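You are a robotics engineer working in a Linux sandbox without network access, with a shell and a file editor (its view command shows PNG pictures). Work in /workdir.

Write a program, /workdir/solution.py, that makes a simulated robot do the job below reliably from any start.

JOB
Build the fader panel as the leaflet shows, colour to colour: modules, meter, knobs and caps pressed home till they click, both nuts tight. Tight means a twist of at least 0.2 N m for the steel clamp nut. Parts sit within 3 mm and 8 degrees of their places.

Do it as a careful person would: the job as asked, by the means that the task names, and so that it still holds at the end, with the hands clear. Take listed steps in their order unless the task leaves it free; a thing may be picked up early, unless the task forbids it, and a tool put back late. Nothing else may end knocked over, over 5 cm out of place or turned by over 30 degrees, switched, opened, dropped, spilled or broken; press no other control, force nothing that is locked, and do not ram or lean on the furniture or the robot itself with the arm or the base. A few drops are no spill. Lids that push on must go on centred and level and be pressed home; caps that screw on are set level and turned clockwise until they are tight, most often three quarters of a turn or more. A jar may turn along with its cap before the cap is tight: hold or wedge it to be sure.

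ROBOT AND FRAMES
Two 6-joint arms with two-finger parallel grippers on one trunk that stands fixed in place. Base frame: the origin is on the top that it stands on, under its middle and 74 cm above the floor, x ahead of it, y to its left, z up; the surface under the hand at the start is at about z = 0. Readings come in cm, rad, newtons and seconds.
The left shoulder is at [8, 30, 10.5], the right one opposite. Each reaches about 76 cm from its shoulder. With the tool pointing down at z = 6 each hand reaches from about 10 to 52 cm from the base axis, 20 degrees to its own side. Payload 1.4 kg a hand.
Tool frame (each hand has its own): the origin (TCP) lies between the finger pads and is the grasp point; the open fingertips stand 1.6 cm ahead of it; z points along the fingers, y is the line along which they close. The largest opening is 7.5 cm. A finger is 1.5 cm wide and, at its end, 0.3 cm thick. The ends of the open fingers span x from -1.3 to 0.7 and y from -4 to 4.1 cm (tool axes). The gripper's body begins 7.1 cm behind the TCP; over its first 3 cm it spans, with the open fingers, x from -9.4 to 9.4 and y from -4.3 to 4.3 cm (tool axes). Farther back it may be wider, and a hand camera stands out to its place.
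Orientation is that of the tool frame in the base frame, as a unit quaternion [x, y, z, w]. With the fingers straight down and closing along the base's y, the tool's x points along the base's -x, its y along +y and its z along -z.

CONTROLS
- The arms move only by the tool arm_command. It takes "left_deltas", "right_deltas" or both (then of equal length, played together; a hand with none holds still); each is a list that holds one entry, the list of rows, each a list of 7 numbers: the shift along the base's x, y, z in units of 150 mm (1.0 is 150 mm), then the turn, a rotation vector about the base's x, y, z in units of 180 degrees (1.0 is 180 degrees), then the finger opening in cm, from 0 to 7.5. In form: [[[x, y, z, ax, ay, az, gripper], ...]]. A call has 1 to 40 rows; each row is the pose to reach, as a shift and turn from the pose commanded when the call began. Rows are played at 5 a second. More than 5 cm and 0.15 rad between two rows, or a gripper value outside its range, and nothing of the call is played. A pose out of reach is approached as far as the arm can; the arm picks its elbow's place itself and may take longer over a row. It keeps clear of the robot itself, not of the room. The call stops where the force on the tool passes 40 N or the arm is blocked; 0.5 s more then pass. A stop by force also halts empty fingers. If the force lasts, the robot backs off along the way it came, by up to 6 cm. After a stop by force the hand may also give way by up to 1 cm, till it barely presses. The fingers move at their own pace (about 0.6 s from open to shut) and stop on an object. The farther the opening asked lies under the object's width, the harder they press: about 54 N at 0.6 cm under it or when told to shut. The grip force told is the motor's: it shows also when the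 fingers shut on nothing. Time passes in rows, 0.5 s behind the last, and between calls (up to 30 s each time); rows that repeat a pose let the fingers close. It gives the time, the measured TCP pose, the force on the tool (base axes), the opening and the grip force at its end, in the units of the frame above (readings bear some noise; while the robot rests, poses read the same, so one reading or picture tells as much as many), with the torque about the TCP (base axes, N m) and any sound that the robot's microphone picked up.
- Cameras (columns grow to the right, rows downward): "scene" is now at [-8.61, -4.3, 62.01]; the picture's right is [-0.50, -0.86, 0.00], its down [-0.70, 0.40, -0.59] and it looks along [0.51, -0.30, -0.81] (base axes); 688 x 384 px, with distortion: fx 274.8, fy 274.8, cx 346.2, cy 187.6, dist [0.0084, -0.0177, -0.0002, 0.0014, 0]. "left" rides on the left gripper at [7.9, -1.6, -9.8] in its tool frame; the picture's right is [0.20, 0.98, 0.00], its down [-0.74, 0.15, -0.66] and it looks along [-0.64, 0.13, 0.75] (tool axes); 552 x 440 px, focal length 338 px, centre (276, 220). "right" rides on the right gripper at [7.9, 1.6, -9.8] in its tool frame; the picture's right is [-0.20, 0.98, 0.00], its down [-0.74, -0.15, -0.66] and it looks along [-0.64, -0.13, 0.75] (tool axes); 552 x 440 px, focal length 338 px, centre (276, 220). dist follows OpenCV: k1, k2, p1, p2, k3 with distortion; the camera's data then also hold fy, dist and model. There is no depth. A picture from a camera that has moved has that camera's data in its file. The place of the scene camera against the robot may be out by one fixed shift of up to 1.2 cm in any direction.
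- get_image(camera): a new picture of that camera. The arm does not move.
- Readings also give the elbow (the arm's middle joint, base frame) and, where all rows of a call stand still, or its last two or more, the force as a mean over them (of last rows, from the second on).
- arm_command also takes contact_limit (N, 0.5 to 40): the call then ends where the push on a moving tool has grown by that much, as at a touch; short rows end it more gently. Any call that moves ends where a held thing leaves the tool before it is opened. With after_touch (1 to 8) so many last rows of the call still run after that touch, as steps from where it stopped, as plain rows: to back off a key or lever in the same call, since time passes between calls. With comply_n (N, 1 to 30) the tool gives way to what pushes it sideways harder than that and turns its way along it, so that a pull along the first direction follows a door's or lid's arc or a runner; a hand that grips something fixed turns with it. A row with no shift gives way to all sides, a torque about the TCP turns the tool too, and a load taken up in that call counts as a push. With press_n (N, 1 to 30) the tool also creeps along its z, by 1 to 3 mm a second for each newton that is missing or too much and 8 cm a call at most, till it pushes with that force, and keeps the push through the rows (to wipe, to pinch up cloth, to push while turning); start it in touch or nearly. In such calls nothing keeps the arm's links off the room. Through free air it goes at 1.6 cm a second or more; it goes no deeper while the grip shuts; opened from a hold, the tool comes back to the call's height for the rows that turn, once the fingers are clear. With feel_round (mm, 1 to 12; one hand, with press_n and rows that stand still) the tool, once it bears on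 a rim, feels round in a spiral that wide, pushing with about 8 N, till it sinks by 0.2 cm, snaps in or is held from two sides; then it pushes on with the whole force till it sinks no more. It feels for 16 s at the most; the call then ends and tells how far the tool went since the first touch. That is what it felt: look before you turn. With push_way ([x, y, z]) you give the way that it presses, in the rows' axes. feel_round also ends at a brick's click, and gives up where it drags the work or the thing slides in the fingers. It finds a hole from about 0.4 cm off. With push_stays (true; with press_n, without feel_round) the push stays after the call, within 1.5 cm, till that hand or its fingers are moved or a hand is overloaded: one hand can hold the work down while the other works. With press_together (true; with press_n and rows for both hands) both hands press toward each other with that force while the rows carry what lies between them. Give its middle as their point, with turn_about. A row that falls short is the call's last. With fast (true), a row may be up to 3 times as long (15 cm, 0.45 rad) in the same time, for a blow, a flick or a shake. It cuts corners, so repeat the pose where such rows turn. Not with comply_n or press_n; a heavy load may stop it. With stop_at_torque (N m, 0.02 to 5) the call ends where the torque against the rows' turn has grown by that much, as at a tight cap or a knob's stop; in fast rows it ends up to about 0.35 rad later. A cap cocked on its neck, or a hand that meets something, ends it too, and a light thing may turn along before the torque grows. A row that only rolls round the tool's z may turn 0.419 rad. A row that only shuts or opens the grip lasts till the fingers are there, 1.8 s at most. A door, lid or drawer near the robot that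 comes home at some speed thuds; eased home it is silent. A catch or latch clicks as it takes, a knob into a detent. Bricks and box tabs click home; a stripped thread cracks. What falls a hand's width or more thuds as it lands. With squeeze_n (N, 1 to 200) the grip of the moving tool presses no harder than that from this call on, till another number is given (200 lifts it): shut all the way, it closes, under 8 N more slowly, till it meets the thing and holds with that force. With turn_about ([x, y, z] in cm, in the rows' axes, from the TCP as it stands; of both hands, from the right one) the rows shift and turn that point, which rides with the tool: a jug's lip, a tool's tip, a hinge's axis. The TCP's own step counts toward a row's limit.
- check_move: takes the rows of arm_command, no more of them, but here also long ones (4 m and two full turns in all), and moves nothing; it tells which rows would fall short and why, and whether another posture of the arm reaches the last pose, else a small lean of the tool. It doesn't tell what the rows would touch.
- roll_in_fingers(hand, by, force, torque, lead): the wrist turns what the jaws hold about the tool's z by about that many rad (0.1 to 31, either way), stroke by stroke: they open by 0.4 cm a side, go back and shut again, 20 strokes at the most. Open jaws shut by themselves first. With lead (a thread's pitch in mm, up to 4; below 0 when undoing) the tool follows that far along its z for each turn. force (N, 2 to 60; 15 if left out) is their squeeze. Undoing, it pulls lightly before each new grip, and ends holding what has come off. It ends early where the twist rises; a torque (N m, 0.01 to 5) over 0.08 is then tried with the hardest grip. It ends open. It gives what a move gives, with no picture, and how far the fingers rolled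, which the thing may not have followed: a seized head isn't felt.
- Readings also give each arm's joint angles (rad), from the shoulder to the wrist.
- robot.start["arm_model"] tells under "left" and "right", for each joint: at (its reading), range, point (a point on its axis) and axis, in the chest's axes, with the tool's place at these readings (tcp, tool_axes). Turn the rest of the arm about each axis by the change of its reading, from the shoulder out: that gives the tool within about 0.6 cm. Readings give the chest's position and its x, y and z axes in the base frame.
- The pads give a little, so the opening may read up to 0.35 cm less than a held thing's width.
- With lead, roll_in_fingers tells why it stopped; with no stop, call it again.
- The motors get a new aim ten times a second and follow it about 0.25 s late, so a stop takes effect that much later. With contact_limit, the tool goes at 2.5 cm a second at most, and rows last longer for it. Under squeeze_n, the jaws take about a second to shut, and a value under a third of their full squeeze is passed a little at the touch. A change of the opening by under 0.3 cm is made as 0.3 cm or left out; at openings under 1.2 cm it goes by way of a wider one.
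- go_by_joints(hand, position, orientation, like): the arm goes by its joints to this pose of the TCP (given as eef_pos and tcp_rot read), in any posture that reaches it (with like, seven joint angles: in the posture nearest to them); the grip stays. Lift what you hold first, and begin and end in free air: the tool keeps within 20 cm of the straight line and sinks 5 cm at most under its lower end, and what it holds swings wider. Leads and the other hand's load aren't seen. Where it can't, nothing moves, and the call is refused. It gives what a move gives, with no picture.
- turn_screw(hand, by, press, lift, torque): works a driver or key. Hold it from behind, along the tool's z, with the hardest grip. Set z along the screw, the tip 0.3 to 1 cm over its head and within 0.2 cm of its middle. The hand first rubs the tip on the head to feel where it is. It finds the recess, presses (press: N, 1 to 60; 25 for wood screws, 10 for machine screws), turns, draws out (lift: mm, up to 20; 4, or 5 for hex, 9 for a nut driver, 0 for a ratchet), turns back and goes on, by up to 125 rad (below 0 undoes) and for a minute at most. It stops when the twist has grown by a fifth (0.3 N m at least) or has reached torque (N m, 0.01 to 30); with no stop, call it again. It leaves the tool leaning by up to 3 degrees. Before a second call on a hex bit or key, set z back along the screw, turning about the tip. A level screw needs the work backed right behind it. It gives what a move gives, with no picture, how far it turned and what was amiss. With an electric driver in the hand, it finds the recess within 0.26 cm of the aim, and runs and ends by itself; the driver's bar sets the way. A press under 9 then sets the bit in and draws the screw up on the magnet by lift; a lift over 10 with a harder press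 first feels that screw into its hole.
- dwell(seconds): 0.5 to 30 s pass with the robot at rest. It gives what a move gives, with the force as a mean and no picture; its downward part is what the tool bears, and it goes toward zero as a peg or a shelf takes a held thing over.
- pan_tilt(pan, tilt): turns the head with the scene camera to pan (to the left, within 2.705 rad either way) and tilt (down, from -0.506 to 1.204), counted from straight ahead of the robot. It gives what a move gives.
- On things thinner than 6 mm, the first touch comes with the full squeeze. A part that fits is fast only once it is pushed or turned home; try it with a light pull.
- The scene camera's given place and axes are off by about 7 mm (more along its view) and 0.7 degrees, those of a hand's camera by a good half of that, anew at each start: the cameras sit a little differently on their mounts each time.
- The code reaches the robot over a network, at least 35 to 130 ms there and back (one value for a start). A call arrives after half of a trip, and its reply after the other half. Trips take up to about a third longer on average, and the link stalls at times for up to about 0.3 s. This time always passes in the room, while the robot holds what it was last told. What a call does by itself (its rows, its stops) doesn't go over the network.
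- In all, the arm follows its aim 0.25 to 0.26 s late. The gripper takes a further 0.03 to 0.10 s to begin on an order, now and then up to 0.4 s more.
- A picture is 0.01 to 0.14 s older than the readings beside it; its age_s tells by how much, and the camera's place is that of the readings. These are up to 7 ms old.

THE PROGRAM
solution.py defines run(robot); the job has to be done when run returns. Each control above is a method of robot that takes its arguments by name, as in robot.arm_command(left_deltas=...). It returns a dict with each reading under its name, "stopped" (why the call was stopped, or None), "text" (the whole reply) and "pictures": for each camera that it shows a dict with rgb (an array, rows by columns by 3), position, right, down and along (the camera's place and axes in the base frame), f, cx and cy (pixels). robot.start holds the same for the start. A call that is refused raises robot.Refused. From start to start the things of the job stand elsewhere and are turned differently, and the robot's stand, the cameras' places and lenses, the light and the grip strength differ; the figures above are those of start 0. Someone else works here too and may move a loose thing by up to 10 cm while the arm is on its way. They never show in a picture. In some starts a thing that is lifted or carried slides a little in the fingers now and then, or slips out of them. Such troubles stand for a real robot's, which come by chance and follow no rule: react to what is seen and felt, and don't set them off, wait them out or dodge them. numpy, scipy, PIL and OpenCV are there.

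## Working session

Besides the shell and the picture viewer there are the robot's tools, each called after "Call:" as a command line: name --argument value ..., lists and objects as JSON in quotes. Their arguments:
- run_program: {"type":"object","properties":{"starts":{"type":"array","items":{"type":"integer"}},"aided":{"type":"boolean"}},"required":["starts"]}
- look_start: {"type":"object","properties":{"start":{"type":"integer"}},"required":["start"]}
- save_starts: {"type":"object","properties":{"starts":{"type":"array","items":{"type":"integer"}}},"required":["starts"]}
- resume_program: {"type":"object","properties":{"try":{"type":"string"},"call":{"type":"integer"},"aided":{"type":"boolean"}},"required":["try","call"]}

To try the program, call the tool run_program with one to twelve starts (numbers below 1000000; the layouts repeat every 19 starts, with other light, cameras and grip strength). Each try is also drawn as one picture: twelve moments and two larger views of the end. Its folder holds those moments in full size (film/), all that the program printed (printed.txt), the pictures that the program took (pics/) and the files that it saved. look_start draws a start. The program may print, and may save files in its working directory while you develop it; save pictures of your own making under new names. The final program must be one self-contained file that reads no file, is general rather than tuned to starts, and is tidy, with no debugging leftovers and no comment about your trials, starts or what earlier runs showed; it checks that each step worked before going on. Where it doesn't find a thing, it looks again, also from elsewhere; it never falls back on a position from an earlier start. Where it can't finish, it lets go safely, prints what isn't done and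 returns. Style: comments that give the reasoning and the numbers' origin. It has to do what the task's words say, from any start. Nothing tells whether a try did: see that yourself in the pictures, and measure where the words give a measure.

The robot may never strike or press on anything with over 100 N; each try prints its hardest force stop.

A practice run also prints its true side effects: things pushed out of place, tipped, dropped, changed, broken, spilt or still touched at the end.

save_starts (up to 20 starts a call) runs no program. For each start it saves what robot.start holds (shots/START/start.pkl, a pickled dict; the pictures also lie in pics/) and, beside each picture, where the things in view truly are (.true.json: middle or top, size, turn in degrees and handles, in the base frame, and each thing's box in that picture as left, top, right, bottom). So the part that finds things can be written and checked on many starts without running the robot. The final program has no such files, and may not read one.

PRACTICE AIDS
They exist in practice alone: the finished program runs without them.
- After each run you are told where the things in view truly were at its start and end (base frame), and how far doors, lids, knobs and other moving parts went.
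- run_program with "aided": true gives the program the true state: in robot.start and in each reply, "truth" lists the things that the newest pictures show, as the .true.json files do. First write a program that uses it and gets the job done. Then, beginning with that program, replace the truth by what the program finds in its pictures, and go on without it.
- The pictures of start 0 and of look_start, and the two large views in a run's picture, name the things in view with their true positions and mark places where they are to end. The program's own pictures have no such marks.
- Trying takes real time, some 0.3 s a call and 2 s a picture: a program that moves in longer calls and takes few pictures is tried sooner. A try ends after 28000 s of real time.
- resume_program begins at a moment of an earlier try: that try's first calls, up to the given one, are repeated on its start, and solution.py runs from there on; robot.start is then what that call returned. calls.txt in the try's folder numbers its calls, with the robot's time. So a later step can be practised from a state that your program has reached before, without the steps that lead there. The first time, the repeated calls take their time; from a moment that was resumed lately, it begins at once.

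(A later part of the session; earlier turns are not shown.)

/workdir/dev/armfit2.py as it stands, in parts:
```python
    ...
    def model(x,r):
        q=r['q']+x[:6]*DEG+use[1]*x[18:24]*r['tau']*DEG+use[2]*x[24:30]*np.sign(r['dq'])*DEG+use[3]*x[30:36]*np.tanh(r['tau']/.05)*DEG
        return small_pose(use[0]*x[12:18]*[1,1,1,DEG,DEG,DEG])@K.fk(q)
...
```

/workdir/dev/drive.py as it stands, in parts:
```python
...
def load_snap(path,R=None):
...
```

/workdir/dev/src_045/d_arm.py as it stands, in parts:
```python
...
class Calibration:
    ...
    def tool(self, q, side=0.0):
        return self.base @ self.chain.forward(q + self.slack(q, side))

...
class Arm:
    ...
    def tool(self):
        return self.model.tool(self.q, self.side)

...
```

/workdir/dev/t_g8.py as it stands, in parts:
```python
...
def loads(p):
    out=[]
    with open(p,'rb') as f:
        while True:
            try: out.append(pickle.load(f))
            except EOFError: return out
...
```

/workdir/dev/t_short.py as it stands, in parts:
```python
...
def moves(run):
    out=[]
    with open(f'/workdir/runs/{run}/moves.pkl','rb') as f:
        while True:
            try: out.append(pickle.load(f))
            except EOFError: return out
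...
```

View /workdir/runs/045_start49/film.png

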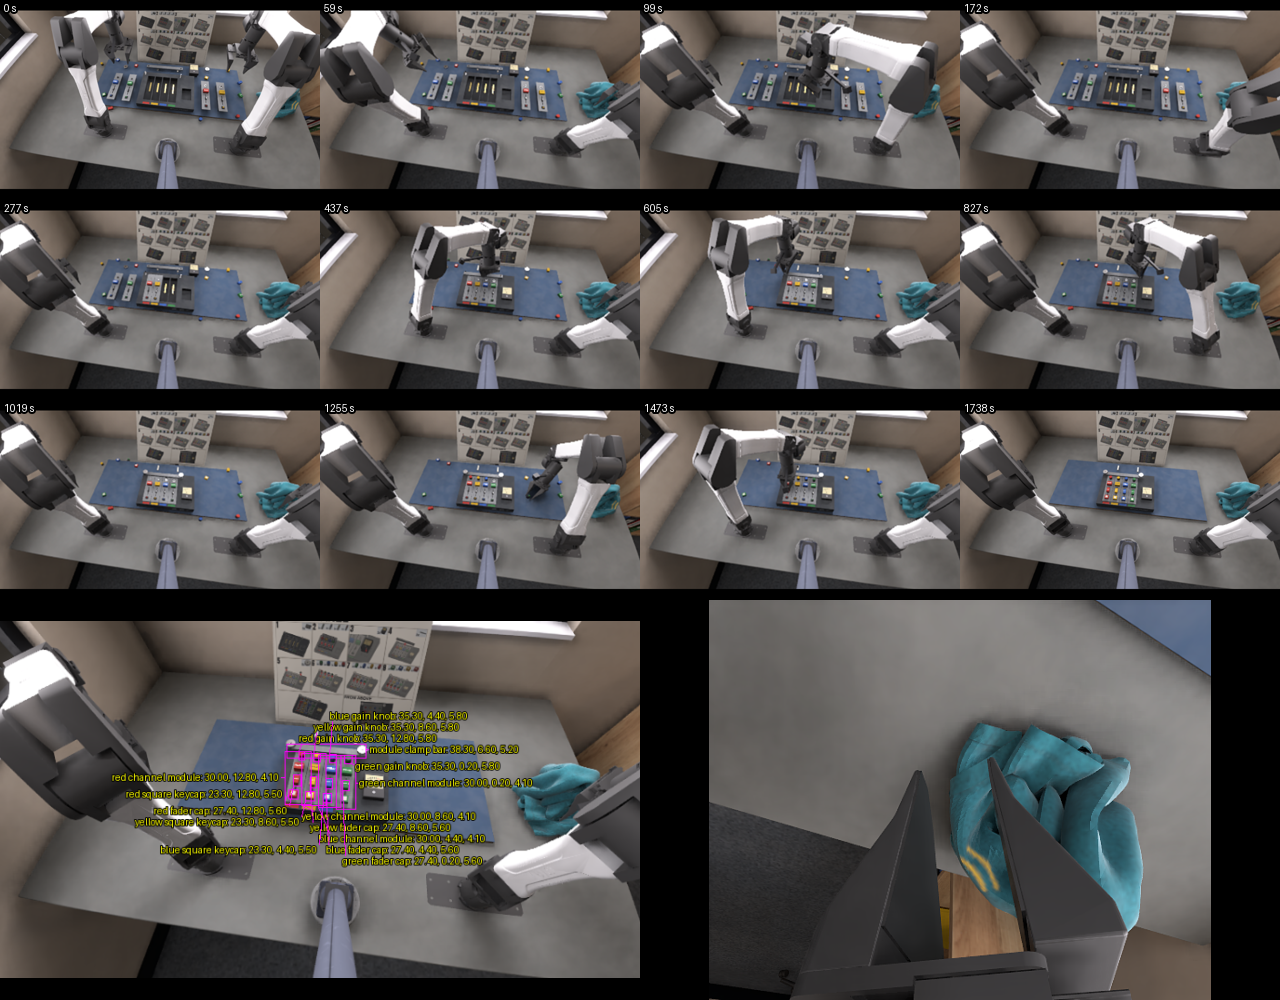

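```bash
cd /workdir; show(){ awk -v a=$2 -v b=$3 '$1+0>=a && $1+0<=b' runs/045_start$1/dev.txt | cut -c1-${4:-230}; }; echo == 49; show 49 1015 1085; echo == 52; show 52 1205 1240
```

```text
== 49
1019 1308s    look right 0.87 832 2.0 [-0.06  0.05 -0.05] [-0.    0.06  0.15]
1019 1308s  confirm green knob 0.94 55 [ 0.03 -0.01  0.08] [ 0.44  0.34 -0.02]
1019 1308s ===== red fader cap cpu 81
1019 1308s  plan red fader cap [17.58 30.76  0.68] 90 0.27 False ('left', False, 24.8, 30, 3.5)
1024 1325s    look left free 0.0 0
1024 1325s  plan red fader cap [17.67 30.8   0.69] 90 0.15 False ('left', False, 24.6, 30, 3.5)
1027 1338s    look left free 0.52 23
1027 1338s  plan red fader cap [17.66 30.75  0.68] 90 0.13 False ('left', False, 24.8, 30, 3.5)
1030 1345s    look left free 0.0 0
1030 1345s  plan red fader cap [17.63 30.7   0.68] 90 0.12 False ('left', False, 25.0, 30, 2.0)
1034 1361s    look left free 0.0 0
1034 1361s  plan red fader cap [17.58 30.72  0.68] 90 0.11 True ('left', False, 24.4, 30, 2.0)
1037 1367s  at pick [-0.07  0.01  0.02] [0.61 0.72 1.09]
1038 1368s  gripped 1.22 1.3
1041 1370s    look left free 0.0 0 load 0.0 [-0.76  0.    1.69] [0. 0. 0.]
1041 1370s TROUBLE the red fader cap isn't seen in the fingers
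1044 1378s    look left free 0.88 19 load 0.0 [-0.76  0.    1.69] [0. 0. 0.]
1044 1378s  lay down at [32.53 31.36  2.2 ] 90 14.9
1050 1384s    look left free 0.88 20
1050 1384s  plan red fader cap [32.81 31.44  1.7 ] 90 0.1 False ('left', False, 7.1, 36, 4.0)
1053 1392s    look left free 0.0 0
1053 1392s  plan red fader cap [32.77 31.28  1.76] 90 0.12 False ('left', False, 7.8, 30, 4.0)
1056 1400s    look left free 0.42 27
1056 1400s  plan red fader cap [32.8  31.46  1.68] 90 0.11 True ('left', False, 7.8, 30, 4.0)
1059 1412s    look left free 0.0 0
1059 1412s  plan red fader cap [32.75 31.35  1.68] 90 0.11 True ('left', False, 7.4, 30, 4.0)
1062 1417s  at pick [-0.04  0.03 -0.05] [0.26 0.83 1.52]
1063 1418s  gripped 2.34 2.4
1067 1421s    look left free 0.0 0 load 0.95 [-0.01 -0.    1.23] [ 0.03  0.01 -0.03]
1070 1430s    look left free 0.49 27 load 0.9 [0.01 0.   1.24] [-0.07 -0.02  0.08]
1070 1430s  lay down at [32.53 31.36  1.86] 24 3.3
1071 1432s    ! arm_command stopped in row 3 (left hand): the force on the tool passed its limit at 40 N (the readings are from after the stop); the commanded pose is now the measured one []
1071 1432s TROUBLE the left arm was stopped: stopped in row 3 (left hand): the force on the tool passed its limit at 40 N (the readings are from after the stop); the commanded pose is now the measured one
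1075 1441s    look left 0.77 354 2.0 [0.04 0.05 0.03] [-0.04  0.02  0.09] load 0.92 [-0.    0.    1.23] [ 0.09  0.   -0.1 ]
1075 1441s  lay down at [37.53 31.4   1.86] 24 3.4
1081 1447s    look left 0.82 279 1.8 [0.05 0.04 0.02] [-0.02 -0.01  0.11]
1081 1447s  plan red fader cap [37.11 31.84  1.71] 0 0.09 True ('left', True, 0.3, 0, 3.0)
1084 1454s    look left free 0.0 0
1084 1454s  plan red fader cap [37.22 31.76  1.65] 0 0.03 True ('left', True, 0.0, 0, 3.0)
== 52
1206 1547s    look left free 0.0 0 load 0.87 [-0.08  0.02  1.18] [ 0.14  0.3  -0.03]
1210 1555s    look left 0.81 1162 1.8 [ 0.04 -0.03  0.03] [-0.03  0.05  0.01] load 0.73 [-0.09  0.02  1.19] [ 0.15  0.24 -0.02]
1210 1555s   aim 2.8 1.73 [-0.06  0.14] [2.12 0.96 0.28]
1215 1559s    look left 0.79 1089 1.4 [ 0.05 -0.01 -0.02] [ 0.03 -0.06 -0.01] load 0.79 [-0.08  0.01  1.15] [0.15 0.16 0.02]
1215 1559s   aim 0.5 0.75 [ 0.03 -0.01] [ 0.21 -0.16 -0.35]
1217 1561s    look left 0.78 893 0.2 [ 0.05 -0.01  0.03] [ 0.08 -0.15  0.02] load 0.86 [-0.08  0.01  1.16] [0.1  0.2  0.03]
1217 1561s  ## dip keycap [-0.01  0.02 -0.42] -0.42 [ 0.79  0.15 -0.33] [-0.8  1.4  2.2] 0.0
1218 1562s    ! arm_command None ['heard: snap']
1218 1562s   press 13 [ 0.6 -1.2 16.8]
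1220 1563s    look left 0.78 932 0.3 [-0.01 -0.07  0.07] [-0.14  0.02 -0.04] load 0.89 [-0.09  0.01  1.17] [0.11 0.05 0.01]
1220 1563s  ## home keycap left [-0.   -0.01  0.01] 0.02 [-0.88 -0.91 -0.21] cam [-0.    0.   -0.01] 0.0
1225 1567s    look left 0.81 1283 1.6 [ 0.01 -0.02  0.08] [-0.11 -0.05 -0.06]
1225 1567s  confirm red keycap 0.96 65 [-0.01 -0.    0.03] [-0.1  -0.2  -0.14]
1225 1567s ===== yellow keycap cpu 102
1225 1567s  plan yellow keycap [ 45.64 -56.81   1.52] 1 0.11 True ('right', True, 0.6, 6, 3.5)
1230 1579s    look right free 0.0 0
1230 1579s  plan yellow keycap [ 45.51 -56.94   1.72] 1 0.08 True ('right', True, 0.6, 6, 3.5)
1231 1581s    ! arm_command stopped in row 4 (right hand): the force on the tool passed its limit at 40 N (the readings are from after the stop); the commanded pose is now the measured one []
1231 1581s TROUBLE the right arm was stopped: stopped in row 4 (right hand): the force on the tool passed its limit at 40 N (the readings are from after the stop); the commanded pose is now the measured one
1231 1581s  plan yellow keycap [ 45.51 -56.94   1.72] 1 0.08 True ('right', True, 0.6, 6, 3.5)
1234 1586s    look right free 0.0 0
1234 1586s  plan yellow keycap [ 45.54 -56.97   1.88] 1 0.13 True ('right', True, 0.9, 6, 3.5)
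1237 1594s    look right free 0.0 0
1237 1594s  plan yellow keycap [ 45.55 -57.02   1.79] 1 0.1 True ('right', True, 0.6, 6, 3.5)
1240 1597s  at pick [ 0.02  0.01 -0.09] [ 1.5 -1.3 -0.2]
```

```bash
cd /workdir; cat src/d_arm.py | sed -n 150,389p
```

```text
        if state is None:
            J = np.c_[np.zeros((6, 24)), -np.eye(6)]
            return inverse(self.mount) @ place, J, spread(inverse(self.mount), 0.06, 0.25 * DEG)
        q, side = state
        back = inverse(self.tool(q, side) @ self.mount)
        joints = -adjoint(back @ self.base) @ self.chain.jacobian(q + self.slack(q, side), np.zeros(3))
        J = np.c_[joints, -adjoint(back), joints * self.chain.weight_torque(q), -joints * side, -np.eye(6)]
        # The readings come in steps of 0.1 degrees.
        scatter = joints @ joints.T * (0.06 * DEG) ** 2 + spread(np.eye(4), 0.02, 0.03 * DEG)
        return back @ place, J, scatter

    def prior(self, state, place):
        T, J, scatter = self.expect(state, place)
        return T, J @ self.covariance @ J.T + scatter

    def learn(self, state, place, fit):
        """Adds a sighting of a thing whose place is known, and solves for all of them anew."""
        self.sightings.append((state, place, fit.T, np.linalg.inv(fit.information + 1e-3 * np.eye(6))))
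        del self.sightings[12:-40]
        for _ in range(3 if len(self.sightings) < 8 else 1):
            H, g = np.diag(self.SPREAD ** -2), (self.USUAL - self.value) / self.SPREAD ** 2
            for state, place, seen, blur in self.sightings:
                T, J, scatter = self.expect(state, place)
                miss, W = six_of(seen @ inverse(T)), np.linalg.inv(scatter + blur)
                if seen is not fit.T:
                    W = W / max(1.0, miss @ W @ miss / 20)
                H, g = H + J.T @ W @ J, g + J.T @ W @ miss
            self.covariance = np.linalg.inv(H)
            self.value = self.value + self.covariance @ g


class Arm:
    """Drives one arm by its joints.

    A joint follows its command (aim) only when that leads it by more than its friction
    allows, so every move is commanded that much farther. The lead that each joint needs,
    backwards and forwards, is learnt from where the moves end.
    """

    DRAG = np.array([0.007, 0.016, 0.012, 0.009, 0.012, 0.009])  # rad, from step responses
    STIFFNESS = np.array([80, 85, 75, 7, 7, 7.0])  # N m per rad, from pressing on the console
    SLIP = 0.0025  # rad: scatter of the place where a joint sticks again
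    STEP = np.array([4.6, 0.14])  # a row may go 5 cm and 0.15 rad
    SUBSETS = np.array(list(itertools.product((0, 1), repeat=6)), bool)[1:]

    def __init__(self, robot, hand):
        self.robot, self.hand = robot, hand
        self.chain = Chain(robot.start, hand)
        self.model = Calibration(self.chain, hand)
        self.q, self.side = self.joints_in(robot.start), np.zeros(6)
        self.aim, self.aim_known = self.q.copy(), False
        self.leads = np.array([-self.DRAG, self.DRAG])
        self.grip, self.parked, self.load = OPEN, False, None
        self.clicks = 0
        self.read(robot.start)

    def joints_in(self, reply):
        return np.array(reply[self.hand + "_joint angles"])[Chain.MOVING]

    @property
    def lash(self):
        return np.maximum(self.model.value[Calibration.LASH], 2e-4)

    @property
    def state(self):
        return self.q.copy(), self.side.copy()

    @property
    def here(self):
        """The joint readings that stand for the present pose, backlash taken out."""
        return self.q - self.lash * self.side

    @property
    def tool(self):
        return self.model.tool(self.q, self.side)

    def moved_to(self, q):
        self.side = np.clip(self.side + (q - self.q) / self.lash, -1, 1)
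        self.q = q

    def read(self, reply):
        self.reply = reply
        self.moved_to(self.joints_in(reply))
        self.opening = reply[self.hand + "_opening"]
        self.force = np.array(reply.get(self.hand + "_mean force", reply[self.hand + "_wrist_force"]))  # DEV
        self.clicks += any(word in str(reply.get("heard")) for word in ("snap", "click"))
        return reply

    def relax(self):
        """Takes all push off the joints. It commands them outright, while rows only tell changes."""
        aim = self.chain.within(self.q + self.leads.mean(axis=0), 0.01)
        T = self.chain.forward(aim)
        try:
            self.read(self.robot.go_by_joints(hand=self.hand, position=T[:3, 3].tolist(),
                                              orientation=Rotation.from_matrix(T[:3, :3]).as_quat().tolist(),
                                              like=np.insert(aim, 2, 0.0).tolist()))
            self.aim, self.aim_known = aim, not self.reply["stopped"]
        except self.robot.Refused:
            # So near its own body, the arm has to leave by rows from the command that it has.
            pass

    def rows(self, aims):
        origin = self.chain.forward(self.aim)
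        return {self.hand + "_deltas": [[np.r_[gap(origin, self.chain.forward(aim)) / np.repeat([15, np.pi], 3),
                                               self.grip].tolist() for aim in aims]]}

    def spaced(self, last, path, rows=1.0):
        """The path with points put in between, so that no step is longer than that many rows may be."""
        steps = []
        for q in path:
            n, size = 0, 1.0
            while size >= 1:
                n = max(n + 1, int(n * size))
                between = [last + (q - last) * k / n for k in range(n + 1)]
                poses = [self.chain.forward(point) for point in between]
                size = max((np.linalg.norm(gap(A, B).reshape(2, 3), axis=1) / (rows * self.STEP)).max()
                           for A, B in zip(poses, poses[1:]))
            steps, last = steps + between[1:], q
        return steps

    def rest(self):
        """Waits until the arm has stopped swinging, which may take more than a second."""
        for _ in range(5):
            before = self.q
            self.read(self.robot.dwell(seconds=0.5))
            say('    rest', np.rint((self.q - before) * 1000)) if np.abs(self.q - before).max() > 0.015 else 0  # DEV
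            if np.abs(self.q - before).max() < 0.008:
                return

    def command(self, aims, free=True, **options):
        """Plays joint commands as rows. free tells that the tool touches nothing at the end."""
        steps, before = self.spaced(self.aim, aims, 3 if options.get("fast") else 1), self.q
        for first in range(0, len(steps), 40):
            part = steps[first:first + 40]
            reply = self.robot.arm_command(**self.rows(part), **options)
            if not reply["stopped"]:
                for aim in part[:-1]:
                    self.moved_to(np.clip(self.q, aim - self.leads[1], aim - self.leads[0]))
            self.aim = part[-1].copy()
            self.read(reply)
            # A stop or a row that falls short sets the command back to where the arm is.
            if reply["stopped"] or "out of reach" in reply["text"] or free and np.abs(self.aim - self.q).max() > 0.09:
                self.aim, self.aim_known = self.q.copy(), False
                return reply
        if free and np.abs(self.q - before).max() > 0.1:
            self.rest()
        if free and self.aim_known:
            lead = self.aim - self.q
            for way, sign in enumerate((-1, 1)):
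                # A joint that slid shows its lead; one that should have shows that it needs more.
                shown = ((np.abs(self.q - before) > 0.003) & (sign * self.side > 0.5) & (sign * lead > 0)
                         | (sign * (lead - self.leads[way]) > 0))
                change = np.clip(lead - self.leads[way], -0.008, 0.008)
                self.leads[way] = np.clip(self.leads[way] + 0.5 * shown * change, -3 * self.DRAG, 3 * self.DRAG)
        return reply

    def leading(self, path):
        """The commands with which the joints pass along a path of readings."""
        aims, last, aim = [], self.here, self.q + self.leads.mean(axis=0)
        for q in path:
            moves = np.abs(q - last) > 0.001
            aim = np.where(moves, q + np.where(q > last, self.leads[1] + self.lash, self.leads[0] - self.lash), aim)
            last = np.where(moves, q, last)
            aims.append(aim)
        return aims

    def follow(self, path, **options):
        if not self.aim_known:
            self.relax()
        return self.command(self.leading(path), **options)

    def cruise(self, legs):
        """Follows paths one after the other. The soft arm swings about once a second,
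        and rows that are averaged over that time hardly set it off."""
        rows, last = [], self.here
        for leg in filter(len, legs):
            steps = [last] * 4 + self.spaced(last, leg, 0.95) + [leg[-1]] * 4
            rows, last = rows + [np.mean(steps[k:k + 5], axis=0) for k in range(len(steps) - 4)], leg[-1]
        self.follow(rows)

    def reaches(self, T, margin=0.05):
        """The readings for a pose, if no joint comes nearer than margin to its end."""
        q = self.model.readings(T)
        return None if q is None or self.chain.leeway(q) < margin else q

    def line(self, goal, step=1.5, origin=None):
        """The readings along the straight line to a pose; None if it leaves the arm's reach."""
        origin = self.tool if origin is None else origin
        way = gap(origin, goal)
        n = int(max(np.linalg.norm(way[:3]) / step, np.linalg.norm(way[3:]) / 0.1)) + 1
        path = [self.reaches(nudged(origin, way * k / n), 0.015) for k in range(1, n + 1)]
        return None if any(q is None for q in path) else path

    def settle(self, goal, shift=0.1, twist=1.0 * DEG, point=np.zeros(3), tries=6):
        """Small corrections until a point of the tool is near its goal; both bounds may be per axis."""
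        q = self.model.readings(goal)
        bounds = np.r_[np.broadcast_to(shift, 3), np.broadcast_to(twist, 3)]
        J = self.chain.jacobian(q, apply(self.chain.forward(q), point)) / bounds[:, None]
        for _ in range(tries):
            miss = J @ (q - self.here)
            if miss @ miss < 1:
                return
            # Each joint that is moved adds its scatter, so only those move that are worth it.
            best, step = miss @ miss, None
            for joints in self.SUBSETS:
                A = J[:, joints]
                change = np.linalg.solve(A.T @ A + np.eye(joints.sum()) / 0.05 ** 2, A.T @ miss)
                cost = ((miss - A @ change) ** 2).sum() + (A ** 2).sum() * self.SLIP ** 2
                if cost < best and np.abs(change).min() > 0.0011:
                    best, step = cost, np.eye(6)[:, joints] @ change
            if step is None:
                return
            self.follow([self.here + step])

    def lowered(self, q, point, depth):
        """Readings with a point of the tool that much lower, by the shoulder alone.

        That joint is level with the work, and while the others stick they add no scatter.
        """
        return q + np.eye(6)[1] * depth / -self.chain.jacobian(q, apply(self.chain.forward(q), point))[2, 1]

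    def pushing(self, q, point, force, twist=0.0):
        """The command with which a point of the tool, which is at the readings q, pushes down (N)
        and twists clockwise (N m)."""
        J = self.chain.jacobian(q, apply(self.chain.forward(q), point))
        torque = -force * J[2] / 100 - twist * J[5]
        drag = np.clip(torque / self.STIFFNESS, -self.DRAG, self.DRAG)
        return self.chain.within(q + self.leads.mean(axis=0) + drag + torque / self.STIFFNESS, 0.01)

    def set_grip(self, opening, **options):
        self.grip = float(np.clip(opening, 0, OPEN))
        return self.command([self.aim], free=False, **options)

    def picture(self):
        picture = Picture(self.robot.get_image(camera=self.hand)["pictures"][self.hand], self.hand)
        picture.state = self.state
        picture.camera = self.tool @ self.model.mount
        back = inverse(self.model.mount)
        picture.blockers = [solid.moved(back) for solid in gripper_solids(self.opening)]
        return picture
```

```bash
cd /workdir/dev; cat > t_st.py <<'E'
from v import *
from t_g8 import loads
import sys
RUN,n,snap=sys.argv[1],int(sys.argv[2]),sys.argv[3]
job=load_snap(f'/workdir/runs/{RUN}/snap_{snap}.pkl')
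for m in loads(f'/workdir/runs/{RUN}/moves.pkl'):
    if n-3<=m['n']<=n+int(sys.argv[4]):
        arm=[a for a in job.arms if a.hand==m['hand']][0]
        print(m['n'],m['hand'],'t',m['t0'],m['t1'],'rows',len(m['aims']),'force',m['force'],bool(m['stopped']))
        print('   from',arm.model.tool(m['q0'])[:3,3],m['q0'],'to',arm.model.tool(m['q1'])[:3,3],m['q1'],'z',arm.model.tool(m['q1'])[:3,2],'x',arm.model.tool(m['q1'])[:3,0])
        if m['stopped']: print('   aims',[arm.model.tool(a)[:3,3] for a in m['aims']])
E
python t_st.py 045_start49 1070 1019 10; python t_st.py 045_start52 1230 1225 10; grep -E "^ *10(69|70|71|72)\b" ../runs/045_start49/calls.txt | cut -c1-400; ls ../runs/045_start52/pics | grep -E "^12[23]"
```

```text
1069 1430.0 s dwell
1070 1430.0 s get_image
1071 1431.9 s arm_command
1072 1433.1 s go_by_joints
1222_right.json
1222_right.png
1225_right.json
1225_right.png
1236_right.json
1236_right.png
1239_right.json
1239_right.pngTraceback (most recent call last):
  File "/workdir/dev/t_st.py", line 5, in <module>
    job=load_snap(f'/workdir/runs/{RUN}/snap_{snap}.pkl')
        ^^^^^^^^^
NameError: name 'load_snap' is not defined
Traceback (most recent call last):
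  File "/workdir/dev/t_st.py", line 5, in <module>
    job=load_snap(f'/workdir/runs/{RUN}/snap_{snap}.pkl')
        ^^^^^^^^^
NameError: name 'load_snap' is not defined
```

```bash
cd /workdir; cat src/e_space.py
```

```text
from d_arm import *

# ---------------------------------------------------------------------------
# What is in the hand's way, and ways round it.
# ---------------------------------------------------------------------------

# Bounds of x and y in the console's frame: of the table as far as the arms reach, the parts board and the console.
TABLE = (-38.5, 30, -72, 65)
BOARD = (-11.6, 20.4, -43.2, 37.2)
CONSOLE_TOP = (-10.5, 10.5, -17.5, 11.5)
CLOTH = np.array([(12.5, -69.5), (14, -62.5), (5.3, -51), (-3, -50.5), (-8, -52.5), (-8.5, -59.5), (-3, -69)])


def inside(bounds, points):
    x, y, _ = np.moveaxis(points, -1, 0)
    return (x > bounds[0]) & (x < bounds[1]) & (y > bounds[2]) & (y < bounds[3])


def post_solid(x, y, radius, z0, z1):
    angle = np.arange(8) * np.pi / 4
    return Solid([(x + 1.04 * radius * np.cos(a), y + 1.04 * radius * np.sin(a), z) for a in angle for z in (z0, z1)])


def room_solids(console, leaflet, base=np.eye(4)):
    """Table, board, leaflet, walls and a heap of cloth as the cameras show them round the console,
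    the last three with a little to spare; then the robot's own mast and feet.
    leaflet holds the y bounds of that, in the console's frame."""
    lean = 28 * np.tan(20 * DEG)
    room = [box_solid((BOARD[0], BOARD[2], -5), (BOARD[1], BOARD[3], MAT)),
            Solid([(x, y, z) for y in leaflet for x, z in ((22.0, 0), (40, 0), (22.0 + lean, 28), (40, 28))]),
            box_solid((42, -100, 0), (60, 100, 90)), box_solid((-60, 65, 0), (60, 90, 90)),
            Solid([(*(share * corner + (1 - share) * CLOTH.mean(axis=0)), z)
                   for corner in CLOTH for share, z in ((1, 0), (1, 5), (0.75, 9))])]
    robot = [post_solid(0, 0, radius, 0, top) for radius, top in ((5.5, 6), (3.8, 11), (2.8, 70))]
    for y in (30, -30):
        robot += [box_solid((2.5, y - 10.2, 0), (9.8, y + 10.2, 0.5)), post_solid(6.2, y, 3.8, 0, 13)]
    table = box_solid((-100, -150, -9), (150, 150, 0))
    return [table] + [s.moved(console) for s in room] + [s.moved(base) for s in robot]


@functools.lru_cache(maxsize=32)
def hand_points(opening):
    """Points on the hand (tool frame), and how much room to leave round each."""
    fingers = []
    for z in (TIP, 1.0, 0.5, 0.0, -0.7, -1.4, -2.5, -3.7, -5.0, -6.5):
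        far = np.interp(z, (-6.5, -5.0, -3.7, TIP), (-9.2, -8.2, -5.3, -0.54))
        thick = np.interp(z, (-5.1, -1.4, TIP), (2.4, 0.74, 0.28))
        for share in np.linspace(0, 1, min(6, int((0.73 - far) / 0.7) + 2)):
            x, out = 0.73 + share * (far - 0.73), thick + share * (0.28 - thick)
            fingers += [(x, side * (opening / 2 + y), z) for side in (1, -1) for y in (0, out)]
    # The body's size is given for its first 3 cm; the wrist behind it is off the tool's axis.
    body = [(x, y, -7.1) for x in np.linspace(-9.4, 9.4, 9) for y in np.linspace(-4.3, 4.3, 5)]
    body += [(x, y, -11.5) for x in np.linspace(-9.4, 9.4, 5) for y in (-4.3, 0, 4.3)]
    body += [(x, y, z) for x in (-8.4, -4.4, -0.4) for y in (-4, 0, 4) for z in (-16, -21)]
    return np.array(fingers + body), np.r_[np.zeros(len(fingers)), np.full(len(body), 0.3)]


# The robot keeps a hand off its own body, going by its readings. These spheres on the right hand
# (x, y, z, radius) and the capsules in guard_room match check_move's answers to about 0.5 cm.
FINGER_SPHERES = np.array([(0.3, 0.4, 2.6, 0), (-1.6, 0.5, 0.6, 0.8), (0.4, 0.3, 0.1, 1.2), (0.1, 1.1, -3.9, 1.7),
                           (-0.1, 1.9, -6.4, 1.7), (-2.7, 0.3, -1.7, 1.6), (-4.1, 0.5, -3.6, 2.0),
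                           (-3.5, 2.6, -6.9, 1.1), (-6.9, 0.5, -6.3, 3.0)])  # y counts from the pad
HAND_SPHERES = np.array([(-11.2, 6.6, -10, 1.5), (-11.2, -6.6, -10, 1.5), (-0.3, 4, -8.1, 1.2), (-0.3, -4, -8.1, 1.2),
                         (-11.1, 1.8, -11.5, 1.7), (8.2, 2.1, -8, 1.6), (10.5, 1.4, -8.9, 0.2), (8.4, 1.8, -11.1, 2.3),
                         (3.9, 0.9, -13.2, 2.9), (-6, 0.6, -10.4, 4.2)])


def guard_room(chain, q, opening):
    """How far the hand is from where that guard stops it, at these readings or at each of many."""
    T, axes, (foot, shoulder, elbow, *_) = chain.frames(np.nan_to_num(q))
    finger = FINGER_SPHERES + (0, opening / 2, 0, 0)
    spheres = np.r_[finger, finger * (1, -1, 1, 1), HAND_SPHERES * (1, -np.sign(chain.foot[1]), 1, 1)]
    centres = np.moveaxis(spheres[:, :3] @ np.swapaxes(T[..., :3, :3], -1, -2) + T[..., None, :3, 3], -2, 0)
    foot, outward, up = foot * (1, 1, 0), unit((shoulder - foot) * (1, 1, 0)), unit(elbow - shoulder)
    other = chain.foot * (1, -1, 0)
    # (one end, the way to the other, radius): the mast and its drum; both feet; the other arm,
    # which is parked upright; this arm's shoulder and upper arm
    capsules = [(np.zeros(3), 70 * EZ, 0.3), (np.zeros(3), 4 * EZ, 4.6),
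                *((at + (1.5, -8.3, z), 16.6 * EY, 1.7) for at in (foot, other) for z in (0.5, 2, 3.5, 5)),
                (other + 10.6 * EZ, 25 * EZ, 3.0),
                (foot + 10.6 * EZ - outward, 3 * outward, 4.1),
                (shoulder + 1.8 * up - 2.6 * np.cross(np.cross(EZ, outward), up), 24 * up, 4.8)]
    room = np.inf
    for end, along, radius in capsules:
        share = np.clip(((centres - end) * along).sum(-1) / (along * along).sum(-1), 0, 1)
        distance = np.linalg.norm(centres - end - share[..., None] * along, axis=-1)
        room = np.minimum(room, (distance.T - spheres[:, 3]).min(axis=-1) - radius)
    return room


class Obstacles:
    """Solids gathered for quick tests of many points."""

    def __init__(self, solids):
        self.solids = list(solids)
        self.low = np.array([s.corners.min(axis=0) for s in self.solids])
        self.high = np.array([s.corners.max(axis=0) for s in self.solids])

    def clearance(self, points, pad=0.0, most=3.0):
        """The least distance of the points from the solids, or most if it is more than that."""
        near = ((self.low < points.max(axis=0) + most) & (self.high > points.min(axis=0) - most)).all(axis=1)
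        solids = [s for s, is_near in zip(self.solids, near) if is_near]
        if not solids:
            return most
        planes = np.concatenate([s.planes for s in solids])
        first = np.cumsum([0] + [len(s.planes) for s in solids[:-1]])
        distance = np.maximum.reduceat(planes[:, :3] @ points.T + planes[:, 3:], first)
        return min(most, float((distance - pad).min()))

    def room(self, arm, q, opening, load=np.zeros((0, 3))):
        """The clearance of hand, load (points in the tool's frame), elbow and forearm at these readings."""
        points, pad = hand_points(round(opening, 1))
        joints = apply(arm.model.base, arm.chain.frames(q)[2][2:4])
        forearm = joints[0] + np.linspace(0, 1, 4)[:, None] * (joints[1] - joints[0])
        return min(self.clearance(apply(arm.model.tool(q), np.r_[points, load]), np.r_[pad, np.zeros(len(load))]),
                   self.clearance(forearm, 4.5, 8.0), guard_room(arm.chain, q, opening))

    def admit(self, T, opening, margin):
        """Whether the hand fits in at T, also if it is off sideways by margin."""
        points, pad = hand_points(round(opening, 1))
        points = apply(T, points) + margin * np.array([EX, EY, -EX, -EY])[:, None]
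        return self.clearance(points.reshape(-1, 3), np.tile(pad, 4), 0.5) > 0.1


def arm_solids(arm):
    """An arm as boxes, for the other one to keep away from and to know what it hides."""
    joints = arm.chain.frames(arm.q)[2]
    cube = np.array(list(itertools.product((-4, 4), repeat=3)))
    ends = [joints[1], joints[2], joints[3], apply(arm.tool, (-4.4, 0, -14))]
    links = [Solid(np.r_[a + cube, b + cube]) for a, b in zip(ends, ends[1:])]
    return links + [Solid(apply(arm.tool, hand_points(round(arm.opening, 1))[0])[::3])]


def raised(arm, q, height, way=EZ):
    """Readings with the TCP moved that far up, or along another way. The fingers lean outward
    as far as is needed to keep the wrist off its end and the elbow from stretching."""
    T = shifted(arm.model.tool(q), height * way)
    outward = unit((T[:3, 3] - arm.chain.foot) * (1, 1, 0))
    poses = pose(T[:3, 3], rotation(np.outer(np.arange(0, 50, 0.5) * DEG, np.cross(outward, EZ))) @ T[:3, :3])
    readings = np.nan_to_num(arm.model.rough_readings(poses))
    good = ((readings[:, 3] < arm.chain.range[3, 1] - 0.05) & (readings[:, 2] > min(q[2] - 0.02, 0.5))
            & (arm.chain.overbend(readings) < arm.chain.overbend(q) + 0.01) & (np.abs(readings - q).max(axis=1) < 0.7))
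    return arm.chain.within(arm.model.readings(poses[np.argmax(good)]), 0.04) if good.any() else q


SLANTS = EZ + rotation(np.outer(np.arange(8) * np.pi / 4, EZ))[:, 0]


def way_out(arm, q, room):
    """Readings that lead up from q in steps of 2 cm, at a slant where that gives more room."""
    path = [q]
    for _ in range(6):
        def merit(step):
            return -np.inf if step is path[-1] else min(room(step), 2.5)

        step = raised(arm, path[-1], 2)
        if merit(step) < 2.2:
            slanted = max((raised(arm, path[-1], 2, way) for way in SLANTS), key=merit)
            step = slanted if merit(slanted) > merit(step) + 0.3 else step
        path.append(step)
    return path


def plan_way(arm, goal, opening, solids, shunned, least=0):
    """Three paths of readings that lead to the goal (readings): up, across by the joints, and down.

    The fingers end with that opening. The way across also keeps out of the shunned solids.
    Up and down are at least that many steps long. None if no free way is found.
    """
    near, everything = Obstacles(solids), Obstacles(solids + shunned)
    load = arm.load.points if arm.load else np.zeros((0, 3))

    def room(q):
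        return everything.room(arm, q, max(arm.opening, opening), load)

    def free(a, b, margin):
        n = int(np.abs(b - a) @ (45, 35, 30, 22, 22, 14) / 2.5) + 1
        order = np.argsort(np.abs(np.arange(n + 1) - n / 2))
        return all(room(a + (b - a) * k / n) >= margin for k in order)

    rise = way_out(arm, arm.here, lambda q: near.room(arm, q, arm.opening, load))
    fall = way_out(arm, goal, lambda q: near.room(arm, q, arm.opening if arm.load else opening, load))
    rooms, random = [[room(q) for q in path] for path in (rise, fall)], np.random.default_rng(least)
    for margin in (2.0, 1.0, 0.3):
        for up, down in sorted(itertools.product(range(least, 7), repeat=2), key=sum):
            if min(rooms[0][up], rooms[1][down]) < margin:
                continue
            start, end = rise[up], fall[down]
            vias = [arm.chain.within((start + end) / 2 + random.normal(size=6) * (0.3, 0.3, 0.3, 0.2, 0.2, 0.6), 0.05)
                    for _ in range(30 if min(up, down) >= 3 and abs(up - down) in (0, 3) else 0)]
            across = [end] if free(start, end, margin) else next(
                ([via, via, end] for via in vias if free(start, via, margin) and free(via, end, margin)), None)
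            if across:
                return rise[1:up + 1], across, fall[:down][::-1]
    return None


DOWN = np.diag([-1.0, 1.0, -1.0])  # the tool's axes with the fingers down and the camera looking along +x


def tool_pose(position, yaw=0.0, tilt=0.0):
    """Fingers down, the camera looking towards yaw; a tilt swings the fingertips that way."""
    return pose(position, rotation(yaw * EZ) @ rotation(-tilt * EY) @ DOWN)


def turned(R, count):
    """A rotation, turned about the vertical in count equal steps."""
    return rotation(np.outer(np.arange(count) * 2 * np.pi / count, EZ)) @ R
```

```bash
cd /workdir/dev; sed -i 's/^from v import \*/from drive import */' t_st.py; python t_st.py 045_start49 1070 1019 10; python t_st.py 045_start52 1230 1225 10; ls ../runs/045_start52/pics | tail -60 | head -20;  ls ../runs/045_start52/pics | wc -l; grep -E "^ *12(2[5-9]|3[0-4])\b" ../runs/045_start52/calls.txt
```

```text
1067 left t 1421.0 1430.0 rows 34 force [-0.12  1.06  1.32] False
   from [32.74 30.67  5.75] [ 0.41  0.21  2.06  1.1   2.04 -1.13] to [31.7  31.2   5.79] [-0.08 -0.45  2.51  0.46  1.5  -0.1 ] z [ 0.58 -0.01 -0.82] x [-0.82  0.   -0.58]
1070 left t 1430.0 1431.9 rows 3 force [-0.7 -0.8  1.2] True
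   from [31.7  31.2   5.79] [-0.08 -0.45  2.51  0.46  1.5  -0.1 ] to [31.26 31.38  2.81] [-0.09 -0.41  2.6   0.34  1.51 -0.1 ] z [ 0.56 -0.   -0.83] x [-0.83 -0.   -0.56]
   aims [array([31.62, 31.82,  3.74]), array([31.59, 31.82,  2.9 ]), array([31.57, 31.81,  2.05])]
1072 left t 1433.1 1440.9 rows 31 force [ 0.45 -0.39  1.41] False
   from [31.32 31.36  2.88] [-0.09 -0.41  2.6   0.34  1.51 -0.1 ] to [37.48 32.31  5.85] [-0.28  0.2   1.9   1.11  0.95 -1.73] z [ 0.11 -0.57 -0.81] x [-0.14  0.8  -0.58]
1075 left t 1440.9 1442.5 rows 4 force [-0.6  1.   5.6] False
   from [37.48 32.31  5.85] [-0.28  0.2   1.9   1.11  0.95 -1.73] to [37.09 32.15  2.87] [-0.28  0.23  1.98  1.    0.95 -1.73] z [ 0.1  -0.58 -0.81] x [-0.14  0.8  -0.58]
1077 left t 1443.3 1444.3 rows 1 force [0.59 0.25 0.6 ] False
   from [37.04 32.13  2.92] [-0.28  0.23  1.98  1.    0.95 -1.73] to [37.04 32.16  2.94] [-0.28  0.23  1.98  1.    0.94 -1.73] z [ 0.1  -0.58 -0.81] x [-0.14  0.8  -0.59]
1078 left t 1444.3 1446.7 rows 4 force [ 0.15 -0.5  -2.09] False
   from [37.04 32.16  2.94] [-0.28  0.23  1.98  1.    0.94 -1.73] to [36.92 32.13  5.84] [-0.28  0.19  1.91  1.12  0.94 -1.73] z [ 0.1  -0.58 -0.81] x [-0.15  0.8  -0.59]
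1227 right t 1574.0 1579.4 rows 18 force [-0.44  0.01  1.03] False
   from [ 17.84 -45.9   13.89] [-0.88 -0.13  1.88  1.38  1.58 -0.01] to [ 45.8  -56.78   7.54] [-0.6   0.89  0.71  1.36  1.63  0.64] z [ 0.09 -0.13 -0.99] x [-0.29  0.95 -0.15]
1230 right t 1579.4 1581.3 rows 4 force [0.2 1.2 1.4] True
   from [ 45.8  -56.78   7.54] [-0.6   0.89  0.71  1.36  1.63  0.64] to [ 44.93 -56.3    2.78] [-0.6   0.95  0.8   1.31  1.63  0.63] z [ 0.   -0.08 -1.  ] x [-0.3   0.95 -0.07]
   aims [array([ 45.46, -56.62,   5.69]), array([ 45.2 , -56.71,   4.38]), array([ 45.49, -56.91,   4.51]), array([ 45.49, -56.9 ,   3.51])]
1232 right t 1582.2 1586.2 rows 17 force [-1.3  0.4  1. ] False
   from [ 44.93 -56.35   2.74] [-0.6   0.95  0.79  1.31  1.63  0.63] to [ 45.47 -56.66   6.66] [-0.6   0.9   0.73  1.35  1.63  0.64] z [ 0.06 -0.12 -0.99] x [-0.29  0.95 -0.13]
1234 right t 1586.2 1593.6 rows 27 force [-4.04  2.78 -1.27] False
   from [ 45.47 -56.66   6.66] [-0.6   0.9   0.73  1.35  1.63  0.64] to [ 45.09 -56.98   7.19] [-0.53  0.89  0.74  1.37  1.5  -0.87] z [ 0.13  0.01 -0.99] x [-0.94 -0.3  -0.12]
1237 right t 1593.6 1595.2 rows 4 force [ 5.6 -3.   1.4] False
   from [ 45.09 -56.98   7.19] [-0.53  0.89  0.74  1.37  1.5  -0.87] to [ 45.05 -56.81   2.78] [-0.53  0.94  0.82  1.3   1.49 -0.85] z [ 0.09  0.05 -1.  ] x [-0.95 -0.28 -0.1 ]
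1238 right t 1595.2 1596.0 rows 1 force [-2.8  3.  -1.2] False
   from [ 45.05 -56.81   2.78] [-0.53  0.94  0.82  1.3   1.49 -0.85] to [ 45.67 -57.19   3.44] [-0.53  0.94  0.8   1.29  1.49 -0.86] z [ 0.11  0.03 -0.99] x [-0.95 -0.29 -0.12]
1239 right t 1596.0 1596.8 rows 1 force [ 1.5 -1.3 -0.2] False
   from [ 45.67 -57.19   3.44] [-0.53  0.94  0.8   1.29  1.49 -0.86] to [ 45.41 -57.04   2.79] [-0.53  0.94  0.82  1.28  1.49 -0.86] z [ 0.1   0.04 -0.99] x [-0.95 -0.29 -0.11]
1240 right t 1596.8 1597.8 rows 1 force [ 3.93 -2.09  2.26] False
   from [ 45.41 -57.04   2.79] [-0.53  0.94  0.82  1.28  1.49 -0.86] to [ 45.52 -57.1    2.78] [-0.53  0.94  0.82  1.28  1.49 -0.86] z [ 0.1   0.03 -0.99] x [-0.95 -0.29 -0.11]
869_right.json
869_right.png
874_right.json
874_right.png
878_right.json
878_right.png
881_right.json
881_right.png
884_right.json
884_right.png
889_right.json
889_right.png
894_left.json
894_left.png
903_left.json
903_left.png
906_left.json
906_left.png
912_left.json
912_left.png
618
1225 1567.5 s get_image
1226 1572.9 s arm_command
1227 1574.0 s dwell
1228 1578.3 s arm_command
1229 1579.4 s dwell
1230 1579.5 s get_image
1231 1581.3 s arm_command
1232 1582.2 s go_by_joints
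1233 1586.2 s arm_command
1234 1586.3 s get_image
```

```bash
cd /workdir; show(){ awk -v a=$2 -v b=$3 '$1+0>=a && $1+0<=b' runs/045_start$1/dev.txt | grep -v -E "   look|  turn|  nut " | cut -c1-${4:-200}; }; echo == 47; show 47 470 600; echo == 48; show 48 1060 1100; echo == 53; show 53 1055 1095; echo == 55; show 55 1165 1210
```

```text
== 47
473 651s    ! arm_command None ["left hand out of reach, approached as far as the arm can: row 1 (row 1: the arm can't take that pose from this posture; short by 0.0 cm and 0.07 rad)"]
476 654s     rest [ 0. -1.  3. -5. 23. 68.]
483 664s     rest [ 0.  0.  0. -2. 21. 72.]
490 672s ===== None nut cpu 38
490 672s  plan nut [ 49.61 -43.03   1.65] 0 0.27 False ('right', True, 0.4, 0, 4.12)
495 687s  plan nut [ 49.63 -42.93   1.71] 5 0.26 True ('right', True, 0.2, 7, 4.12)
500 692s  at pick [-0.23  0.03  0.04] [4.2 0.7 4.9]
501 693s  gripped 1.28 2.52
504 696s TROUBLE the fingers didn't get the nut as planned
504 696s  inspect [ 49.63 -42.93   1.71]
507 701s  plan nut [ 52.65 -43.02   0.65] 180 0.26 False ('right', False, 21.8, 36, 4.12)
510 713s  plan nut [ 52.57 -43.02   0.65] 180 0.26 True ('right', False, 21.8, 36, 4.12)
514 720s  at pick [0.04 0.01 0.04] [-0.1  0.2 -0.8]
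515 721s  gripped 2.29 2.52
521 734s  lay down at [ 34.59 -46.49   2.36] 107 16.7
526 738s  plan nut [ 33.74 -47.52   1.82] 0 0.06 True ('right', True, 0.1, 0, 4.12)
529 744s  plan nut [ 33.86 -47.47   1.76] 0 0.17 True ('right', True, 0.0, 0, 4.12)
534 749s  at pick [-0.32  0.27  1.04] [-4.8  2.4  9.8]
538 753s TROUBLE the fingers didn't get the nut as planned
538 753s  inspect [ 33.86 -47.47   1.76]
542 760s  plan nut [ 33.85 -47.4    1.8 ] 0 0.15 True ('right', True, 0.1, 0, 4.12)
545 766s  plan nut [ 33.84 -47.48   1.83] 0 0.24 True ('right', True, 0.0, 0, 4.12)
549 770s  at pick [-0.05  0.04  0.03] [-2.7  1.7 -1.7]
550 771s  gripped 2.46 2.52
556 779s   aim 1.3 1.71 [ 0.09 -0.01] [ 0.03  2.62 -0.26]
562 783s   aim 1.6 0.61 [0.1  0.05] [ 0.33 -0.58  0.82]
567 786s   aim 0.4 0.61 [-0.02 -0.02] [ 0.47 -0.32  2.05]
569 788s  ## dip nut [ 0.01  0.02 -0.79] -0.79 [ 0.01 -0.21  2.15] [-1.9 -0.2 -0.1] 0.0
572 789s  ## slid nut [0.02 0.   0.08] 0.08 [-0.06 -0.06  0.03] [-0.4  0.4  6.7]
577 793s  confirm nut 0.77 78 [0.01 0.02 0.17] [-0.52  0.13 -0.16]
577 793s  ring right 32 0
577 793s ===== screw cpu 50
588 820s     rest [  0.   0.   3. -11.   0. -77.]
595 831s     rest [ -2.   0.   0.  -7.   0. -76.]
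== 48
1061 1408s  confirm red keycap 0.98 65 [ 0.04 -0.01  0.05] [-0.15  0.46 -0.9 ]
1061 1408s ===== yellow keycap cpu 74
1061 1408s  plan yellow keycap [ 47.18 -49.76   0.93] 90 0.37 False ('right', False, 18.3, 6, 3.0)
1066 1426s  plan yellow keycap [ 47.05 -49.71   1.04] 90 0.29 False ('right', False, 19.1, 6, 2.5999999999999996)
1070 1439s  plan yellow keycap [ 47.06 -49.75   0.93] 90 0.26 True ('right', False, 19.0, 6, 1.8)
1073 1448s  plan yellow keycap [ 47.07 -49.66   0.92] 90 0.1 True ('right', False, 18.9, 6, 1.8)
1078 1455s  at pick [ 0.68 -0.22  0.84] [-1.7  0.6  5. ]
1082 1459s TROUBLE the fingers didn't get the yellow keycap as planned
1082 1459s  inspect [ 47.07 -49.66   0.92]
1085 1466s  plan yellow keycap [ 48.22 -50.23   0.52] 180 0.4 False ('right', False, 21.9, 36, 3.5)
1088 1475s  plan yellow keycap [ 47.86 -49.98   0.61] 180 0.36 False ('right', False, 21.9, 36, 3.5)
1092 1489s  plan yellow keycap [ 48.26 -50.13   0.52] 180 0.37 True ('right', False, 22.0, 36, 3.5)
1096 1502s  plan yellow keycap [ 47.93 -50.09   0.68] 180 0.38 True ('right', False, 21.9, 36, 3.5)
== 53
1055 1403s    ! arm_command None ['heard: snap']
1055 1403s   press 13 [-0.1  3.1 16.4]
1057 1404s  ## home fader cap right [-0.02 -0.09  0.06] 0.07 [-1.25  0.5  -1.02] cam [ 0.    0.01 -0.11] -0.02
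1063 1410s  confirm blue fader cap 0.93 65 [-0.02  0.01  0.01] [ 0.16  0.26 -0.34]
1063 1410s ===== green fader cap cpu 97
1063 1410s  plan green fader cap [ 47.04 -54.41   1.63] 0 0.06 True ('right', True, 0.4, 6, 3.0)
1066 1417s  plan green fader cap [ 46.94 -54.34   1.62] 0 0.03 True ('right', True, 0.4, 6, 3.0)
1071 1422s  at pick [ 0.51 -0.05  0.02] [0.7 0.2 0.6]
1075 1426s TROUBLE the fingers didn't get the green fader cap as planned
1075 1426s  inspect [ 46.94 -54.34   1.62]
1078 1431s  plan green fader cap [ 46.97 -54.32   1.65] 0 0.06 True ('right', True, 1.3, 12, 3.0)
1081 1440s  plan green fader cap [ 46.87 -54.43   1.66] 0 0.03 True ('right', True, 0.9, 12, 3.0)
1087 1447s  at pick [ 0.14 -0.09  0.17] [ 1.4 -1.1  1.1]
1088 1448s  gripped 1.34 1.4
1094 1458s   aim 1.2 1.32 [-0.1  -0.02] [-1.57  0.79  0.01]
== 55
1165 1391s  confirm green knob 0.84 35 [-0.01  0.    0.05] [ 0.89 -0.17  0.08]
1165 1391s ===== red fader cap cpu 70
1165 1391s  plan red fader cap [ 8.42 19.31  0.63] 0 0.05 True ('left', True, 3.8, 13, 3.0)
1168 1401s  plan red fader cap [ 8.41 19.23  0.51] 0 0.04 True ('left', True, 3.8, 6, 3.0999999999999996)
1171 1410s  plan red fader cap [ 8.38 19.08  0.61] 0 0.03 True ('left', True, 3.4, 12, 4.0)
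1176 1418s  plan red fader cap [ 8.37 19.05  0.54] 0 0.04 True ('left', True, 3.4, 6, 3.0999999999999996)
1177 1419s    ! arm_command None ["left hand out of reach, approached as far as the arm can: row 4 (row 4: the arm would meet the robot's body; short by 1.6 cm and 0.035 rad)"]
1179 1421s    ! arm_command None ["left hand out of reach, approached as far as the arm can: row 1 (row 1: the arm would meet the robot's body; short by 0.9 cm and 0.017 rad)"]
1181 1422s    ! arm_command None ["left hand out of reach, approached as far as the arm can: row 1 (row 1: the arm would meet the robot's body; short by 0.4 cm and 0.017 rad)"]
1183 1424s    ! arm_command None ["left hand out of reach, approached as far as the arm can: row 1 (row 1: the arm would meet the robot's body; short by 0.6 cm and 0.017 rad)"]
1183 1424s  at pick [ 0.07 -1.27  1.05] [-0.5 -2.3 15.8]
1188 1429s TROUBLE the fingers didn't get the red fader cap as planned
1188 1429s  inspect [ 8.37 19.05  0.54]
1193 1440s  plan red fader cap [ 8.5  19.24  0.54] 0 0.06 True ('left', True, 4.2, 14, 2.5)
1196 1446s  plan red fader cap [ 8.41 19.2   0.53] 0 0.05 True ('left', True, 3.9, 13, 2.5)
1200 1450s  at pick [ 0.04  0.08 -0.01] [-1.  -1.3 -1.3]
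1201 1452s  gripped 1.33 1.4
1207 1460s   aim 2.5 1.79 [0.13 0.16] [1.82 0.63 0.08]
```

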